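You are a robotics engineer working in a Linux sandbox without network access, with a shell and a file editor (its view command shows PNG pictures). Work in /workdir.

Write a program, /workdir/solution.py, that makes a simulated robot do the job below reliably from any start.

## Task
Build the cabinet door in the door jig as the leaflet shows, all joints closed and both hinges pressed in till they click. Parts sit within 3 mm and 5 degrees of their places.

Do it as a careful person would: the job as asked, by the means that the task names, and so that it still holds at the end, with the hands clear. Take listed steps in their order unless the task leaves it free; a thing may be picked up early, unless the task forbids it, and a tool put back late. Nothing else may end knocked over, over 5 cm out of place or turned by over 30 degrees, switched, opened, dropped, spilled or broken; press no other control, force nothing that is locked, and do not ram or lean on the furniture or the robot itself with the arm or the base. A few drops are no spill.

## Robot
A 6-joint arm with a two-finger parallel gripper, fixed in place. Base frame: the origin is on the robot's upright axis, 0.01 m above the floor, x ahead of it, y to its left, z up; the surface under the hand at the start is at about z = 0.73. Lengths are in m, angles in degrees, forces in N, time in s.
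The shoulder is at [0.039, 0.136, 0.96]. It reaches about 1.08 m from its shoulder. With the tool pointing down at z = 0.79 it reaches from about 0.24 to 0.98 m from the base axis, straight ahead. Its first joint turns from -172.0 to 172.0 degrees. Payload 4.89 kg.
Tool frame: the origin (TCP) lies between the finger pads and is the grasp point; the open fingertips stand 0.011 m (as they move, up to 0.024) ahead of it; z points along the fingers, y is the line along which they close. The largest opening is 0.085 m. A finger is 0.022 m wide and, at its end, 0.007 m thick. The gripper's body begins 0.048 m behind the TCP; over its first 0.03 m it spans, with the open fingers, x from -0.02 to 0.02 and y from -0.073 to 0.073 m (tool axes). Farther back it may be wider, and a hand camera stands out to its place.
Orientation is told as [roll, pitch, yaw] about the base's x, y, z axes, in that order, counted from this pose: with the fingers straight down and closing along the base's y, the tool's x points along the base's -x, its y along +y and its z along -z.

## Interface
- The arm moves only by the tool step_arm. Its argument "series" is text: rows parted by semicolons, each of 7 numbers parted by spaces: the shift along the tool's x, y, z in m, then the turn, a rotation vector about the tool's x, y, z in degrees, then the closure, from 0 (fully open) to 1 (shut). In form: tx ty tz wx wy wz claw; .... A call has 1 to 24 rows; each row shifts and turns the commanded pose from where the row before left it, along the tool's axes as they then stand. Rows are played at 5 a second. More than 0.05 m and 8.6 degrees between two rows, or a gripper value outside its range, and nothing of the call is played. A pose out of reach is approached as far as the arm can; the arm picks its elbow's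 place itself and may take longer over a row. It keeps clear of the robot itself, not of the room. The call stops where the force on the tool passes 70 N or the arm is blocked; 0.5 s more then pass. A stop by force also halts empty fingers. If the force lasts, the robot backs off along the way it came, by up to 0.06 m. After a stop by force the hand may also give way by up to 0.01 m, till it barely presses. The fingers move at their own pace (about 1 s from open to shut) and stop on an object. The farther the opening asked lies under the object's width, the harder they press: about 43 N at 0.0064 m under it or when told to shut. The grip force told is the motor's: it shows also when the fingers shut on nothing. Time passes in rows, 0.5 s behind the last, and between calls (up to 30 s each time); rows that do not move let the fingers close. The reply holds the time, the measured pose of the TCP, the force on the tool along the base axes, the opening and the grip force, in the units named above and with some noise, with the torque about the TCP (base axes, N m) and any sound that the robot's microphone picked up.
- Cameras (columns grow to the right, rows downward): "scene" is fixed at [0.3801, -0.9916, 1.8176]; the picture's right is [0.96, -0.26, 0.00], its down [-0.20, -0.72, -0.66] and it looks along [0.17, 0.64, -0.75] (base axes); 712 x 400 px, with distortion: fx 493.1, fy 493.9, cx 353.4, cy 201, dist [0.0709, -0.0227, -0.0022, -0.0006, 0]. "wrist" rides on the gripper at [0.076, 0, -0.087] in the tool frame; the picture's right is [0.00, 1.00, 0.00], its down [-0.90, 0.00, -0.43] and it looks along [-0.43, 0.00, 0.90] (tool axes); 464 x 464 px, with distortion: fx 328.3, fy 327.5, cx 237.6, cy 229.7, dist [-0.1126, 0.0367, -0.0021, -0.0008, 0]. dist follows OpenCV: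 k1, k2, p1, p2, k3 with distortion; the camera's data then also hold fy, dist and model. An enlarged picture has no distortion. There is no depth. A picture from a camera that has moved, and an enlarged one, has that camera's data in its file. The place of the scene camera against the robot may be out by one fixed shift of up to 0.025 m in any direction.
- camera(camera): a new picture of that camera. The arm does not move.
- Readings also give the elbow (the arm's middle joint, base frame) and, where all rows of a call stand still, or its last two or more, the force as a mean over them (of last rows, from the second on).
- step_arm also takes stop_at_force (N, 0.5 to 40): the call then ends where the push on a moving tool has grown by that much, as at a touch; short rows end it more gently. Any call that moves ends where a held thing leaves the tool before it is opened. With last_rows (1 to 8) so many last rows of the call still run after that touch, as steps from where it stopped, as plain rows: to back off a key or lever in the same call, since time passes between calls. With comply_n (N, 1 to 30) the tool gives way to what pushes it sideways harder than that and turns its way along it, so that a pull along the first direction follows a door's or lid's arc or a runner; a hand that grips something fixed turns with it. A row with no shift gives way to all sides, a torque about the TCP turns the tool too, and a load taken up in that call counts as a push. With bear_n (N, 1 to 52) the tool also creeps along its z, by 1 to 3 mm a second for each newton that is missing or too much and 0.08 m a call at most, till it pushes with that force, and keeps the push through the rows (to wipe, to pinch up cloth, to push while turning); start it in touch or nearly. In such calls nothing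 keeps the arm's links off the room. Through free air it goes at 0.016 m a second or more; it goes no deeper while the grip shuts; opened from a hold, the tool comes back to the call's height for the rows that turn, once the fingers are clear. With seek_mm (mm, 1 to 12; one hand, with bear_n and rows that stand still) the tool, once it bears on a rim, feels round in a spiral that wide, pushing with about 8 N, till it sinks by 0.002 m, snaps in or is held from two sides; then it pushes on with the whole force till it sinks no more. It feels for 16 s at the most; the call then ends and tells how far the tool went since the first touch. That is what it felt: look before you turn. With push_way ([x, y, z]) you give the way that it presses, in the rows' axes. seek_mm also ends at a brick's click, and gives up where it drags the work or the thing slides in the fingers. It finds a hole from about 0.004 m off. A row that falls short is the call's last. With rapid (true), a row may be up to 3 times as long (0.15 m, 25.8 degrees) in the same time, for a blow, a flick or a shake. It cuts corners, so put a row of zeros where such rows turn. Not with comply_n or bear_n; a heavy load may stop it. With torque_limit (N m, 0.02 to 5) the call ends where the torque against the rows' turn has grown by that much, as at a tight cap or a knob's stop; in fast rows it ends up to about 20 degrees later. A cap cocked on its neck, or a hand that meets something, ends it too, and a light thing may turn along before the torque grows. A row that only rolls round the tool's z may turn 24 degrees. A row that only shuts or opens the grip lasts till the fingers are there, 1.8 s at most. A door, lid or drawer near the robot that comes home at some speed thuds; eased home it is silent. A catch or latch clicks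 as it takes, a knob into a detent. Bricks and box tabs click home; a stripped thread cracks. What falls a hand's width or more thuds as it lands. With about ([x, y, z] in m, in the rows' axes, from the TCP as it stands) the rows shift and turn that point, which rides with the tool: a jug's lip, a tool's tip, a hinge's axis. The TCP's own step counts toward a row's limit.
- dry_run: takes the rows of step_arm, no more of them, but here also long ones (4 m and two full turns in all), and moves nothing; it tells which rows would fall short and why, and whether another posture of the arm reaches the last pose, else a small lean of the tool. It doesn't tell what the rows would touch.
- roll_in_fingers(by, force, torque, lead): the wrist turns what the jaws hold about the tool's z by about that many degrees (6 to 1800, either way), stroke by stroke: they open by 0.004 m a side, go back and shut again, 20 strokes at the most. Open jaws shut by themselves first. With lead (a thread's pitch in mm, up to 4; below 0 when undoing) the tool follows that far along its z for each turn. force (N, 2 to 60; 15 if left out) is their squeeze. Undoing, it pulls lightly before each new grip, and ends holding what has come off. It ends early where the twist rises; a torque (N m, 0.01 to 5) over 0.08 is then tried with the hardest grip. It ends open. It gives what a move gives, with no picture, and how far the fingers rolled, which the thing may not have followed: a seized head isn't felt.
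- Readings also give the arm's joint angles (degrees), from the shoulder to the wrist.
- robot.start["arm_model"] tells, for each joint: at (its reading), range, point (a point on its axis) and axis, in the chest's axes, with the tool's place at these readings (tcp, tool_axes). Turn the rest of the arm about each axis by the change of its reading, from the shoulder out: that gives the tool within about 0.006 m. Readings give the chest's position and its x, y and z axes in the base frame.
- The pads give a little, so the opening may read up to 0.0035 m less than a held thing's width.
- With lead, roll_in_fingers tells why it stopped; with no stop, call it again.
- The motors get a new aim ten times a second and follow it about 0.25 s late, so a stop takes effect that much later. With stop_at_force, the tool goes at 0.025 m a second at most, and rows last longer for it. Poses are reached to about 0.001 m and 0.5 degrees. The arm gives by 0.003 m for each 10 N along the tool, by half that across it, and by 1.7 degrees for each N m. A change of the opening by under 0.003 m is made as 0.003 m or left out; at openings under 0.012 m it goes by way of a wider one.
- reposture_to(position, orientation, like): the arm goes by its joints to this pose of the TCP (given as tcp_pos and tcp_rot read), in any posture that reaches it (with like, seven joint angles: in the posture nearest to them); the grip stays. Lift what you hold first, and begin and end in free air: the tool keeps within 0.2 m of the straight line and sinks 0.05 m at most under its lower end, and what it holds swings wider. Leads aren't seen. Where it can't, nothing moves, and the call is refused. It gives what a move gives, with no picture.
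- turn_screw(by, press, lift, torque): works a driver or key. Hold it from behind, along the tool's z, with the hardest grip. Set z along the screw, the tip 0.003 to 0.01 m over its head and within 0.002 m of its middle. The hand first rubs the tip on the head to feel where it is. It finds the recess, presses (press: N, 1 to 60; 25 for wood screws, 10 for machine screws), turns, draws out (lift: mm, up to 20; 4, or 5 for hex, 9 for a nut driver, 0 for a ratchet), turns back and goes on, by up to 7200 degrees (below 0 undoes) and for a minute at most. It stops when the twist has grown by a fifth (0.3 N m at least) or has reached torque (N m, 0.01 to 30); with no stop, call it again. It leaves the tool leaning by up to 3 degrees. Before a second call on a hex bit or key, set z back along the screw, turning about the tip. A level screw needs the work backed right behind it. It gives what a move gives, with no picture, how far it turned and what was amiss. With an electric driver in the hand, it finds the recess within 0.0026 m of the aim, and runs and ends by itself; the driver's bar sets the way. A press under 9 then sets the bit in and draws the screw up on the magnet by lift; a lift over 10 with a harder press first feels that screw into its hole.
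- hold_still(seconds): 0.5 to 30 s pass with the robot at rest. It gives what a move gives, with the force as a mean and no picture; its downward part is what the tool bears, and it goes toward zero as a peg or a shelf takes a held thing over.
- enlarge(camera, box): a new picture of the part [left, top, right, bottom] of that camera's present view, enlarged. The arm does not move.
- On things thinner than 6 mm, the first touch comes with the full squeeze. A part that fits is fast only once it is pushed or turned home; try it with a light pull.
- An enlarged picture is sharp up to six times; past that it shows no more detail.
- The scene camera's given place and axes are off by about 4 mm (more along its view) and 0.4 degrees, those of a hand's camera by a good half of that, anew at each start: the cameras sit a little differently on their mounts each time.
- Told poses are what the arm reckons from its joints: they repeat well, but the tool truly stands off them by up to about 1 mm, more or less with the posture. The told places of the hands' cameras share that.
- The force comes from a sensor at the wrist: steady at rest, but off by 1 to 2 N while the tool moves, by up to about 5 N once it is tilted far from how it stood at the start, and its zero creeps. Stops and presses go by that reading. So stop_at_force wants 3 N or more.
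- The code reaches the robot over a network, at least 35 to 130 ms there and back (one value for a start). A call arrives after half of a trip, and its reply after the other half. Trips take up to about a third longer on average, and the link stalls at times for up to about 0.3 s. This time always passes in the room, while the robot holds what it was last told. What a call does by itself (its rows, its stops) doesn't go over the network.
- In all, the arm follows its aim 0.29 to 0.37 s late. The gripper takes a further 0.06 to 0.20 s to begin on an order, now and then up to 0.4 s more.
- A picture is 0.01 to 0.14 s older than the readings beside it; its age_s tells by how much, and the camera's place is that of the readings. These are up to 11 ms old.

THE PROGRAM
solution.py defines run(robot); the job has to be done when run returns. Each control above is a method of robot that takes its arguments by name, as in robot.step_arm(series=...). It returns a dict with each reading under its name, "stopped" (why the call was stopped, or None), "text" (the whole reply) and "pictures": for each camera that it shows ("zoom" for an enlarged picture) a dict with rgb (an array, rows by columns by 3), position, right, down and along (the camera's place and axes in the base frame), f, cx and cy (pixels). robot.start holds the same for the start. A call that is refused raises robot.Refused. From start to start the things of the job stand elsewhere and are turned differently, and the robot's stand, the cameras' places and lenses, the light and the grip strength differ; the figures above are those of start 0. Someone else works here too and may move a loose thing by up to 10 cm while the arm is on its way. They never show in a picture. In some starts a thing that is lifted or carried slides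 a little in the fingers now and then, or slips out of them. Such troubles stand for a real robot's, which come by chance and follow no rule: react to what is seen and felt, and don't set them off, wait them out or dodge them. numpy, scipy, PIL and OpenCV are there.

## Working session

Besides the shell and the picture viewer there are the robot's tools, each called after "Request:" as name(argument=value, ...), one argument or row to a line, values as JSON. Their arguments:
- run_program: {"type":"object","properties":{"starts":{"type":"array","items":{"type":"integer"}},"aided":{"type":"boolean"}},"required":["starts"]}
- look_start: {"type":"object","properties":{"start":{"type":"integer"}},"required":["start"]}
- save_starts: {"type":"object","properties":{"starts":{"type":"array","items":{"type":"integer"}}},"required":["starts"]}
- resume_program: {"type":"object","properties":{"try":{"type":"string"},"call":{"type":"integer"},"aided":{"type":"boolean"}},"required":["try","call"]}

Start 0 reads:
time: 0.0
tcp_pos: [0.4791, 0.199, 1.0845]
tcp_rot: [0.0, -0.1, 0.0]
ft_force: [0.0, 0.0, 0.0]
wrist_torque: [0.0, 0.0, 0.0]
finger_gap: 0.0851
grip_force: 0.0
joint angles: [8.6, -6.0, 0.0, 104.2, 98.3, 90.0, 8.6]
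elbow: [0.0151, -0.0, 1.3829]
chest position: [-0.0001, 0.0001, 0.96]
chest axes: [[1.0, 0.0, 0.0], [0.0, 1.0, 0.0], [0.0, 0.0, 1.0]]
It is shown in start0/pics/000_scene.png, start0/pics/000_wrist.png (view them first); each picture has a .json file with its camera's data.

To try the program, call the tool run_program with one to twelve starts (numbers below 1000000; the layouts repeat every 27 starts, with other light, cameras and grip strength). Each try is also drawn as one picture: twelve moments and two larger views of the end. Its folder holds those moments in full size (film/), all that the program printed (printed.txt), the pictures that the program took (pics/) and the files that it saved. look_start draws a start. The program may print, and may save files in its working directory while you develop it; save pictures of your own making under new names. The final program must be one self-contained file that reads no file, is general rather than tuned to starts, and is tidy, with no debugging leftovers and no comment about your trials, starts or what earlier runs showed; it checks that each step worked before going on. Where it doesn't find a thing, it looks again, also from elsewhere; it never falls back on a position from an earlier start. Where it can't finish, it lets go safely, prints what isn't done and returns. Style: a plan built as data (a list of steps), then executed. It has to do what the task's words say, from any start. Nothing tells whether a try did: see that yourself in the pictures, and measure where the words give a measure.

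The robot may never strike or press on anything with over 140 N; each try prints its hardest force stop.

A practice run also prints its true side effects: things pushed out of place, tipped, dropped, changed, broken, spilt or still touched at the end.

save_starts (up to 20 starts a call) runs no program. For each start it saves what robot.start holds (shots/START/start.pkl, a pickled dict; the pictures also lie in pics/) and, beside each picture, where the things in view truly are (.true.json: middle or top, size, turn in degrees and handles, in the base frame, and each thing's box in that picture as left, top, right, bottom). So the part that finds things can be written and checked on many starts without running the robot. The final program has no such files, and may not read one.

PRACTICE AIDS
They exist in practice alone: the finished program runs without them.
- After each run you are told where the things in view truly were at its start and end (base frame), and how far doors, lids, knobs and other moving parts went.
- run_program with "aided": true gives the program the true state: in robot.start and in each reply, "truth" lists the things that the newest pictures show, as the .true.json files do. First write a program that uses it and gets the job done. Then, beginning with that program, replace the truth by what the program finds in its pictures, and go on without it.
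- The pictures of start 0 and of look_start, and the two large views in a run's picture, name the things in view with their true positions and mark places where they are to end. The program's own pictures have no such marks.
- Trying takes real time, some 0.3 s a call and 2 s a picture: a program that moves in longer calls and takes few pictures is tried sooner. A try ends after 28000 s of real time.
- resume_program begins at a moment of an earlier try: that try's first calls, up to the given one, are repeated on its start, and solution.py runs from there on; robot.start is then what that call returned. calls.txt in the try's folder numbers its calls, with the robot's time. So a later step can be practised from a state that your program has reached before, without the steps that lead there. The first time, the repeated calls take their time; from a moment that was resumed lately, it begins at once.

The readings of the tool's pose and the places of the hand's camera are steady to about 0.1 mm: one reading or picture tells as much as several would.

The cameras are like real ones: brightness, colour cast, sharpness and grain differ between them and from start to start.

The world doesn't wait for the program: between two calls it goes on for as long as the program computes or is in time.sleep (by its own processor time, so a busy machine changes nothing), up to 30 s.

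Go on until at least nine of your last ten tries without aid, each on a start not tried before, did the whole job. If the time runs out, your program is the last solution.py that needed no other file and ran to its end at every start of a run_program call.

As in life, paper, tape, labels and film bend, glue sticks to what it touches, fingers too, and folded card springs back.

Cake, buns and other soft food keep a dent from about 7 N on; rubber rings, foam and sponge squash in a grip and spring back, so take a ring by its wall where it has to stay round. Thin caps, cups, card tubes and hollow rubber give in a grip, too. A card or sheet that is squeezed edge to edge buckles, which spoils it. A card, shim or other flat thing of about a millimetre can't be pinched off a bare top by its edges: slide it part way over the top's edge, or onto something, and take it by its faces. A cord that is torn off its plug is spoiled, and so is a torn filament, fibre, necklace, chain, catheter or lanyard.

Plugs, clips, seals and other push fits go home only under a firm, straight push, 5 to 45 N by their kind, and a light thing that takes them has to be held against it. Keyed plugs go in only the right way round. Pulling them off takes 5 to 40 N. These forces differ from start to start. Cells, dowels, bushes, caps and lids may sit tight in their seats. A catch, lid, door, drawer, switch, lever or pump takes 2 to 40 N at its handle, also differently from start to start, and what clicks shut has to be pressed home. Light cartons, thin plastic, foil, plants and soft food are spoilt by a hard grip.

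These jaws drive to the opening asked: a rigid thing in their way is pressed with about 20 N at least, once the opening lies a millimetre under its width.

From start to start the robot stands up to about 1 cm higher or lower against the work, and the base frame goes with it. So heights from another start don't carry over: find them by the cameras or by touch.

```bash
cd /workdir; ls -laR . | head -50; cat start0/pics/*.json; nproc; python3 -c "import cv2, scipy, numpy; print(cv2.__version__, scipy.__version__, numpy.__version__)"
```

```text
.:
total 16
drwxr-xr-x  4 agent agent 4096 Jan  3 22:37 .
drwxr-xr-x 22 root  root  4096 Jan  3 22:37 ..
drwxr-xr-x  2 agent agent 4096 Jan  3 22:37 pics
drwxr-xr-x  3 agent agent 4096 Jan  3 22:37 start0

./pics:
total 8
drwxr-xr-x 2 agent agent 4096 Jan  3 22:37 .
drwxr-xr-x 4 agent agent 4096 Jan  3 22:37 ..

./start0:
total 12
drwxr-xr-x 3 agent agent 4096 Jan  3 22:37 .
drwxr-xr-x 4 agent agent 4096 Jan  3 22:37 ..
drwxr-xr-x 2 agent agent 4096 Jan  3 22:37 pics

./start0/pics:
total 676
drwxr-xr-x 2 agent agent   4096 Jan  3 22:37 .
drwxr-xr-x 3 agent agent   4096 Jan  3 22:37 ..
-rw-r--r-- 1 agent agent    279 Jan  1  1970 000_scene.json
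-rw-r--r-- 1 agent agent 421499 Jan  1  1970 000_scene.png
-rw-r--r-- 1 agent agent    274 Jan  1  1970 000_wrist.json
-rw-r--r-- 1 agent agent 253463 Jan  1  1970 000_wrist.png
{"position": [0.3801, -0.9916, 1.8176], "right": [0.9647, -0.2633, 0.0], "down": [-0.1969, -0.7214, -0.6639], "along": [0.1748, 0.6404, -0.7478], "f": 493.1, "cx": 353.4, "cy": 201.0, "fy": 493.9, "dist": [0.0709, -0.0227, -0.0022, -0.0006, 0], "model": "radial", "age_s": 0.102}{"position": [0.4034, 0.1991, 1.1707], "right": [-0.0013, 1.0, 0.0002], "down": [0.9019, 0.001, 0.4319], "along": [0.4319, 0.0007, -0.9019], "f": 328.3, "cx": 237.6, "cy": 229.7, "fy": 327.5, "dist": [-0.1126, 0.0367, -0.0021, -0.0008, 0], "model": "radial", "age_s": 0.099}2
4.12.0 1.16.1 2.3.5
```

View /workdir/start0/pics/000_scene.png

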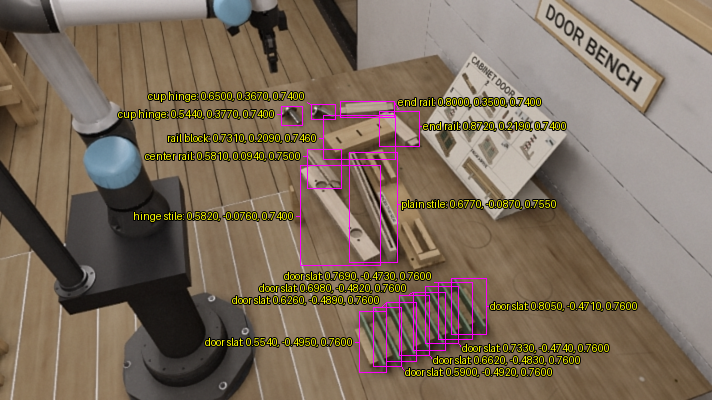

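View /workdir/start0/pics/000_wrist.png

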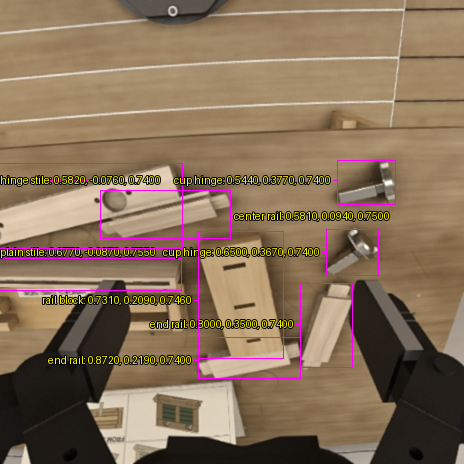

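```bash
cd /workdir; cat > solution.py <<'E'
import numpy as np
from PIL import Image
def run(robot):
    print({k:v for k,v in robot.start.items() if k!='pictures'})
    for i,b in enumerate([[410,40,590,220],[420,50,520,150],[480,80,580,180],[440,120,540,220],[270,80,450,270],[340,265,500,385],[340,140,450,275],[270,85,430,165]]):
        r=robot.enlarge(camera='scene',box=b)
        print(r['text'])
        Image.fromarray(r['pictures']['zoom']['rgb']).save(f'z{i}.png')
E
```

```text
(no output)
```

Request:
run_program(
  starts=[0],
  aided=true,
)

```text
start 0: the program ran to its end; ended at 2 s after 8 calls; force stops 0; side effects: none; picture: runs/001_start0/film.png
truly, at the start (base frame, m): plain stile middle [0.677, -0.087, 0.755], turned -90.0 degrees; end rail middle [0.8, 0.35, 0.74], turned 81.0 degrees; end rail middle [0.872, 0.219, 0.74], turned 16.0 degrees; center rail middle [0.581, 0.094, 0.75], turned -166.0 degrees; door slat middle [0.554, -0.495, 0.76], turned -84.0 degrees; door slat middle [0.59, -0.492, 0.76], turned -84.0 degrees; door slat middle [0.626, -0.489, 0.76], turned -84.0 degrees; door slat middle [0.662, -0.483, 0.76], turned -84.0 degrees; door slat middle [0.698, -0.482, 0.76], turned -84.0 degrees; door slat middle [0.733, -0.474, 0.76], turned -84.0 degrees; door slat middle [0.769, -0.473, 0.76], turned -84.0 degrees; door slat middle [0.805, -0.471, 0.76], turned -84.0 degrees; hinge stile middle [0.582, -0.076, 0.74], turned -76.0 degrees; cup hinge middle [0.544, 0.377, 0.74], turned 21.0 degrees; cup hinge middle [0.65, 0.367, 0.74], turned 50.0 degrees; rail block middle [0.731, 0.209, 0.746], turned -78.0 degrees
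truly, at the end (base frame, m): plain stile middle [0.677, -0.087, 0.755], turned -90.0 degrees; end rail middle [0.8, 0.35, 0.74], turned 81.0 degrees; end rail middle [0.872, 0.219, 0.74], turned 16.0 degrees; center rail middle [0.581, 0.094, 0.75], turned -166.0 degrees; door slat middle [0.554, -0.495, 0.76], turned -84.0 degrees; door slat middle [0.59, -0.492, 0.76], turned -84.0 degrees; door slat middle [0.626, -0.489, 0.76], turned -84.0 degrees; door slat middle [0.662, -0.483, 0.76], turned -84.0 degrees; door slat middle [0.698, -0.482, 0.76], turned -84.0 degrees; door slat middle [0.733, -0.474, 0.76], turned -84.0 degrees; door slat middle [0.769, -0.473, 0.76], turned -84.0 degrees; door slat middle [0.805, -0.471, 0.76], turned -84.0 degrees; hinge stile middle [0.582, -0.076, 0.74], turned -76.0 degrees; cup hinge middle [0.544, 0.377, 0.74], turned 21.0 degrees; cup hinge middle [0.65, 0.367, 0.74], turned 50.0 degrees; rail block middle [0.731, 0.209, 0.746], turned -78.0 degrees
4, 0.78]}, {'name': 'door slat', 'centre': [0.626, -0.489, 0.76], 'size': [0.139, 0.006, 0.04], 'yaw': -84.0, 'tilt': 0, 'foot_top_z': [0.74, 0.78]}, {'name': 'door slat', 'centre': [0.662, -0.483, 0.76], 'size': [0.139, 0.006, 0.04], 'yaw': -84.0, 'tilt': 0, 'foot_top_z': [0.74, 0.78]}, {'name': 'door slat', 'centre': [0.698, -0.482, 0.76], 'size': [0.139, 0.006, 0.04], 'yaw': -84.0, 'tilt': 0, 'foot_top_z': [0.74, 0.78]}, {'name': 'door slat', 'centre': [0.733, -0.474, 0.76], 'size': [0.139, 0.006, 0.04], 'yaw': -84.0, 'tilt': 0, 'foot_top_z': [0.74, 0.78]}, {'name': 'door slat', 'centre': [0.769, -0.473, 0.76], 'size': [0.139, 0.006, 0.04], 'yaw': -84.0, 'tilt': 0, 'foot_top_z': [0.74, 0.78]}, {'name': 'door slat', 'centre': [0.805, -0.471, 0.76], 'size': [0.139, 0.006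, 0.04], 'yaw': -84.0, 'tilt': 0, 'foot_top_z': [0.74, 0.78]}, {'name': 'hinge stile', 'centre': [0.582, -0.076, 0.74], 'size': [0.39, 0.05, 0.019], 'yaw': -76.0, 'tilt': 0, 'foot_top_z': [0.73, 0.749]}, {'name': 'cup hinge', 'centre': [0.544, 0.377, 0.74], 'size': [0.062, 0.036, 0.075], 'yaw': 21.0, 'tilt': 106, 'foot_top_z': [0.712, 0.769]}, {'name': 'cup hinge', 'centre': [0.65, 0.367, 0.74], 'size': [0.062, 0.036, 0.075], 'yaw': 50.0, 'tilt': 106, 'foot_top_z': [0.712, 0.769]}, {'name': 'rail block', 'centre': [0.731, 0.209, 0.746], 'size': [0.09, 0.22, 0.032], 'yaw': -78.0, 'tilt': 0, 'foot_top_z': [0.73, 0.762]}], 'arm_model': {'at': [8.6, -5.99, 0.0, 104.25, 98.34, 90.02, 8.56], 'range': [[-170.0, 170.0], [-95.0, 112.0], [0.0, 0.0], [2.0, 164.0], [-66.0, 273.0], [-170.0, 170.0], [-175.0, 175.0]], 'point': [[0.06, 0.0, 0.0], [0.0394, 0.1364, 0.0], [0.0394, 0.1364, 0.0], [0.0151, 0.0003, 0.4227], [0.3987, 0.0583, 0.3664], [0.3797, 0.1839, 0.3664], [0.4787, 0.1988, 0.2665]], 'axis': [[0.0, 0.0, 1.0], [-0.1496, 0.9887, 0.0], [0.0, 0.0, 0.0], [-0.1496, 0.9887, 0.0], [0.1496, -0.9887, 0.0], [-0.9887, -0.1496, -0.0015], [0.0015, -0.0002, -1.0]], 'slides': [False, False, False, False, False, False, False], 'tcp': [0.4789, 0.1988, 0.1245], 'tool_axes': [[-1.0, -0.0009, -0.0015], [-0.0009, 1.0, -0.0002], [0.0015, -0.0002, -1.0]]}}
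2.23 times; it has an f, cx and cy of its own
4.02 times; it has an f, cx and cy of its own
4.01 times; it has an f, cx and cy of its own
4.00 times; it has an f, cx and cy of its own
2.10 times; it has an f, cx and cy of its own
3.35 times; it has an f, cx and cy of its own
2.96 times; it has an f, cx and cy of its own
4.46 times; it has an f, cx and cy of its own
```

Request:
save_starts(
  starts=[0,1,2,3,4,5,6,7,8,9,10,11],
)

```text
shots/0: start.pkl, pics/000_scene.true.json, pics/000_wrist.true.json
shots/1: start.pkl, pics/000_scene.true.json, pics/000_wrist.true.json
shots/2: start.pkl, pics/000_scene.true.json, pics/000_wrist.true.json
shots/3: start.pkl, pics/000_scene.true.json, pics/000_wrist.true.json
shots/4: start.pkl, pics/000_scene.true.json, pics/000_wrist.true.json
shots/5: start.pkl, pics/000_scene.true.json, pics/000_wrist.true.json
shots/6: start.pkl, pics/000_scene.true.json, pics/000_wrist.true.json
shots/7: start.pkl, pics/000_scene.true.json, pics/000_wrist.true.json
shots/8: start.pkl, pics/000_scene.true.json, pics/000_wrist.true.json
shots/9: start.pkl, pics/000_scene.true.json, pics/000_wrist.true.json
shots/10: start.pkl, pics/000_scene.true.json, pics/000_wrist.true.json
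shots/11: start.pkl, pics/000_scene.true.json, pics/000_wrist.true.json
```

```bash
cd /workdir; ls -R runs/001_start0; cat runs/001_start0/printed.txt | head -c 5000; echo; cat shots/1/pics/000_scene.true.json; python3 -c "
from PIL import Image
import glob
for f in sorted(glob.glob('runs/001_start0/z*.png')): print(f, Image.open(f).size)"
```

```text
runs/001_start0:
calls.txt
film
film.png
pics
printed.txt
solution.py
z0.png
z1.png
z2.png
z3.png
z4.png
z5.png
z6.png
z7.png

runs/001_start0/film:
00_0s.png
01_0s.png
02_0s.png
03_0s.png
04_0s.png
05_0s.png
06_2s.png
07_2s.png
08_2s.png
09_2s.png
10_2s.png
11_2s.png

runs/001_start0/pics:
000_scene.json
000_scene.png
000_wrist.json
000_wrist.png
001_zoom.json
001_zoom.png
002_zoom.json
002_zoom.png
003_zoom.json
003_zoom.png
004_zoom.json
004_zoom.png
005_zoom.json
005_zoom.png
006_zoom.json
006_zoom.png
007_zoom.json
007_zoom.png
008_zoom.json
008_zoom.png
{'stopped': None, 'text': 'time: 0.0\ntcp_pos: [0.4791, 0.199, 1.0845]\ntcp_rot: [0.0, -0.1, 0.0]\nft_force: [0.0, 0.0, 0.0]\nwrist_torque: [0.0, 0.0, 0.0]\nfinger_gap: 0.0851\ngrip_force: 0.0\njoint angles: [8.6, -6.0, 0.0, 104.2, 98.3, 90.0, 8.6]\nelbow: [0.0151, -0.0, 1.3829]\nchest position: [-0.0001, 0.0001, 0.96]\nchest axes: [[1.0, 0.0, 0.0], [0.0, 1.0, 0.0], [0.0, 0.0, 1.0]]', 'time': 0.0, 'tcp_pos': [0.4791, 0.199, 1.0845], 'tcp_rot': [0.0, -0.1, 0.0], 'ft_force': [0.0, 0.0, 0.0], 'wrist_torque': [0.0, 0.0, 0.0], 'finger_gap': 0.0851, 'grip_force': 0.0, 'joint angles': [8.6, -6.0, 0.0, 104.2, 98.3, 90.0, 8.6], 'elbow': [0.0151, -0.0, 1.3829], 'chest position': [-0.0001, 0.0001, 0.96], 'chest axes': [[1.0, 0.0, 0.0], [0.0, 1.0, 0.0], [0.0, 0.0, 1.0]], 'truth': [{'name': 'plain stile', 'centre': [0.677, -0.087, 0.755], 'size': [0.39, 0.019, 0.05], 'yaw': -90.0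, 'tilt': 0, 'foot_top_z': [0.73, 0.78]}, {'name': 'end rail', 'centre': [0.8, 0.35, 0.74], 'size': [0.05, 0.019, 0.188], 'yaw': 81.0, 'tilt': 90, 'foot_top_z': [0.73, 0.749]}, {'name': 'end rail', 'centre': [0.872, 0.219, 0.74], 'size': [0.05, 0.019, 0.188], 'yaw': 16.0, 'tilt': 90, 'foot_top_z': [0.73, 0.749]}, {'name': 'center rail', 'centre': [0.581, 0.094, 0.75], 'size': [0.04, 0.019, 0.188], 'yaw': -166.0, 'tilt': 90, 'foot_top_z': [0.73, 0.77]}, {'name': 'door slat', 'centre': [0.554, -0.495, 0.76], 'size': [0.139, 0.006, 0.04], 'yaw': -84.0, 'tilt': 0, 'foot_top_z': [0.74, 0.78]}, {'name': 'door slat', 'centre': [0.59, -0.492, 0.76], 'size': [0.139, 0.006, 0.04], 'yaw': -84.0, 'tilt': 0, 'foot_top_z': [0.74, 0.78]}, {'name': 'door slat', 'centre': [0.626, -0.489, 0.76], 'size': [0.139, 0.006, 0.04], 'yaw': -84.0, 'tilt': 0, 'foot_top_z': [0.74, 0.78]}, {'name': 'door slat', 'centre': [0.662, -0.483, 0.76], 'size': [0.139, 0.006, 0.04], 'yaw': -84.0, 'tilt': 0, 'foot_top_z': [0.74, 0.78]}, {'name': 'door slat', 'centre': [0.698, -0.482, 0.76], 'size': [0.139, 0.006, 0.04], 'yaw': -84.0, 'tilt': 0, 'foot_top_z': [0.74, 0.78]}, {'name': 'door slat', 'centre': [0.733, -0.474, 0.76], 'size': [0.139, 0.006, 0.04], 'yaw': -84.0, 'tilt': 0, 'foot_top_z': [0.74, 0.78]}, {'name': 'door slat', 'centre': [0.769, -0.473, 0.76], 'size': [0.139, 0.006, 0.04], 'yaw': -84.0, 'tilt': 0, 'foot_top_z': [0.74, 0.78]}, {'name': 'door slat', 'centre': [0.805, -0.471, 0.76], 'size': [0.139, 0.006, 0.04], 'yaw': -84.0, 'tilt': 0, 'foot_top_z': [0.74, 0.78]}, {'name': 'hinge stile', 'centre': [0.582, -0.076, 0.74], 'size': [0.39, 0.05, 0.019], 'yaw': -76.0, 'tilt': 0, 'foot_top_z': [0.73, 0.749]}, {'name': 'cup hinge', 'centre': [0.544, 0.377, 0.74], 'size': [0.062, 0.036, 0.075], 'yaw':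 21.0, 'tilt': 106, 'foot_top_z': [0.712, 0.769]}, {'name': 'cup hinge', 'centre': [0.65, 0.367, 0.74], 'size': [0.062, 0.036, 0.075], 'yaw': 50.0, 'tilt': 106, 'foot_top_z': [0.712, 0.769]}, {'name': 'rail block', 'centre': [0.731, 0.209, 0.746], 'size': [0.09, 0.22, 0.032], 'yaw': -78.0, 'tilt': 0, 'foot_top_z': [0.73, 0.762]}], 'arm_model': {'at': [8.6, -5.99, 0.0, 104.25, 98.34, 90.02, 8.56], 'range': [[-170.0, 170.0], [-95.0, 112.0], [0.0, 0.0], [2.0, 164.0], [-66.0, 273.0], [-170.0, 170.0], [-175.0, 175.0]], 'point': [[0.06, 0.0, 0.0], [0.0394, 0.1364, 0.0], [0.0394, 0.1364, 0.0], [0.0151, 0.0003, 0.4227], [0.3987, 0.0583, 0.3664], [0.3797, 0.1839, 0.3664], [0.4787, 0.1988, 0.2665]], 'axis': [[0.0, 0.0, 1.0], [-0.1496, 0.9887, 0.0], [0.0, 0.0, 0.0], [-0.1496, 0.9887, 0.0], [0.1496, -0.9887, 0.0], [-0.9887, -0.1496, -0.0015], [0.0015, -0.0002, -1.0]], 'slides': [False, False, False, False, False, False, False], 'tcp': [0.4789, 0.1988, 0.1245], 'tool_axes': [[-1.0, -0.0009, -0.0015], [-0.0009, 1.0, -0.0002], [0.0015, -0.0002, -1.0]]}}
2.23 times; it has an f, cx and cy of its own
4.02 times; it has an f, cx and cy of its own
4.01 times; it has an f, cx and cy of its own
4.00 times; it has an f, cx and cy of its own
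2.10 times; it has an f, cx and cy of its own
3.35 times; it has an f, cx and cy of its own
2.96 times; it has an f, cx and cy of its own
4.46 times; it has an f, cx and cy of its own

{"time_s": 0.0, "things": [{"name": "plain stile", "centre": [0.644, -0.046, 0.755], "size": [0.39, 0.019, 0.05], "yaw": -84.0, "tilt": 0, "foot_top_z": [0.73, 0.78], "box": [350, 140, 404, 235]}, {"name": "end rail", "centre": [0.513, 0.39, 0.74], "size": [0.05, 0.019, 0.188], "yaw": 9.0, "tilt": 90, "foot_top_z": [0.73, 0.749], "box": [320, 287, 359, 358]}, {"name": "end rail", "centre": [0.832, -0.045, 0.748], "size": [0.05, 0.019, 0.188], "yaw": 133.0, "tilt": 95, "foot_top_z": [0.728, 0.768], "box": [307, 152, 360, 174]}, {"name": "center rail", "centre": [0.684, -0.032, 0.74], "size": [0.04, 0.019, 0.188], "yaw": -175.0, "tilt": 90, "foot_top_z": [0.73, 0.749], "box": [352, 164, 380, 207]}, {"name": "door slat", "centre": [0.595, -0.364, 0.76], "size": [0.139, 0.006, 0.04], "yaw": -90.0, "tilt": 0, "foot_top_z": [0.74, 0.78], "box": [423, 115, 443, 146]}, {"name": "door slat", "centre": [0.631, -0.365, 0.76], "size": [0.139, 0.006, 0.04], "yaw": -90.0, "tilt": 0, "foot_top_z": [0.74, 0.78], "box": [414, 111, 434, 142]}, {"name": "door slat", "centre": [0.667, -0.366, 0.76], "size": [0.139, 0.006, 0.04], "yaw": -90.0, "tilt": 0, "foot_top_z": [0.74, 0.78], "box": [406, 108, 426, 138]}, {"name": "door slat", "centre": [0.703, -0.364, 0.76], "size": [0.139, 0.006, 0.04], "yaw": -90.0, "tilt": 0, "foot_top_z": [0.74, 0.78], "box": [397, 104, 417, 135]}, {"name": "door slat", "centre": [0.739, -0.367, 0.76], "size": [0.139, 0.006, 0.04], "yaw": -90.0, "tilt": 0, "foot_top_z": [0.74, 0.78], "box": [389, 100, 409, 131]}, {"name": "door slat", "centre": [0.775, -0.363, 0.76], "size": [0.139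, 0.006, 0.04], "yaw": -90.0, "tilt": 0, "foot_top_z": [0.74, 0.78], "box": [381, 98, 400, 127]}, {"name": "door slat", "centre": [0.811, -0.366, 0.76], "size": [0.139, 0.006, 0.04], "yaw": -90.0, "tilt": 0, "foot_top_z": [0.74, 0.78], "box": [373, 94, 393, 123]}, {"name": "door slat", "centre": [0.847, -0.368, 0.76], "size": [0.139, 0.006, 0.04], "yaw": -90.0, "tilt": 0, "foot_top_z": [0.74, 0.78], "box": [365, 91, 385, 119]}, {"name": "hinge stile", "centre": [0.531, -0.039, 0.74], "size": [0.39, 0.05, 0.019], "yaw": -85.0, "tilt": 0, "foot_top_z": [0.73, 0.749], "box": [376, 159, 433, 257]}, {"name": "cup hinge", "centre": [0.517, 0.285, 0.74], "size": [0.062, 0.036, 0.075], "yaw": -105.0, "tilt": 106, "foot_top_z": [0.712, 0.768], "box": [345, 272, 371, 299]}, {"name": "cup hinge", "centre": [0.811, 0.358, 0.74], "size": [0.062, 0.036, 0.075], "yaw": 32.0, "tilt": 106, "foot_top_z": [0.712, 0.768], "box": [252, 244, 274, 270]}, {"name": "rail block", "centre": [0.668, 0.23, 0.746], "size": [0.09, 0.22, 0.032], "yaw": -90.0, "tilt": 0, "foot_top_z": [0.73, 0.762], "box": [289, 216, 365, 278]}]}runs/001_start0/z0.png (712, 398)
runs/001_start0/z1.png (712, 398)
runs/001_start0/z2.png (712, 398)
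runs/001_start0/z3.png (712, 398)
runs/001_start0/z4.png (712, 398)
runs/001_start0/z5.png (712, 398)
runs/001_start0/z6.png (712, 398)
runs/001_start0/z7.png (712, 398)
```

```bash
cd /workdir; cat > mont.py <<'E'
import sys
from PIL import Image
def mont(out,cols,fs,scale=1):
    ims=[Image.open(f).convert('RGB') for f in fs]
    ims=[i.resize((int(i.width*scale),int(i.height*scale)),Image.LANCZOS) for i in ims]
    w=max(i.width for i in ims);h=max(i.height for i in ims)
    rows=(len(ims)+cols-1)//cols
    M=Image.new('RGB',(w*cols,h*rows))
    for k,i in enumerate(ims): M.paste(i,((k%cols)*w,(k//cols)*h))
    M.save(out)
if __name__=='__main__':
    mont(sys.argv[1],int(sys.argv[2]),sys.argv[4:],float(sys.argv[3]))
E
mkdir -p t; python3 mont.py t/a.png 2 1 runs/001_start0/z[0-3].png;python3 mont.py t/b.png 2 1 runs/001_start0/z[4-7].png; python3 mont.py t/c.png 3 0.9 shots/{0,1,2,3,4,5,6,7,8,9,10,11}/pics/000_scene.png
```

```text
(no output)
```

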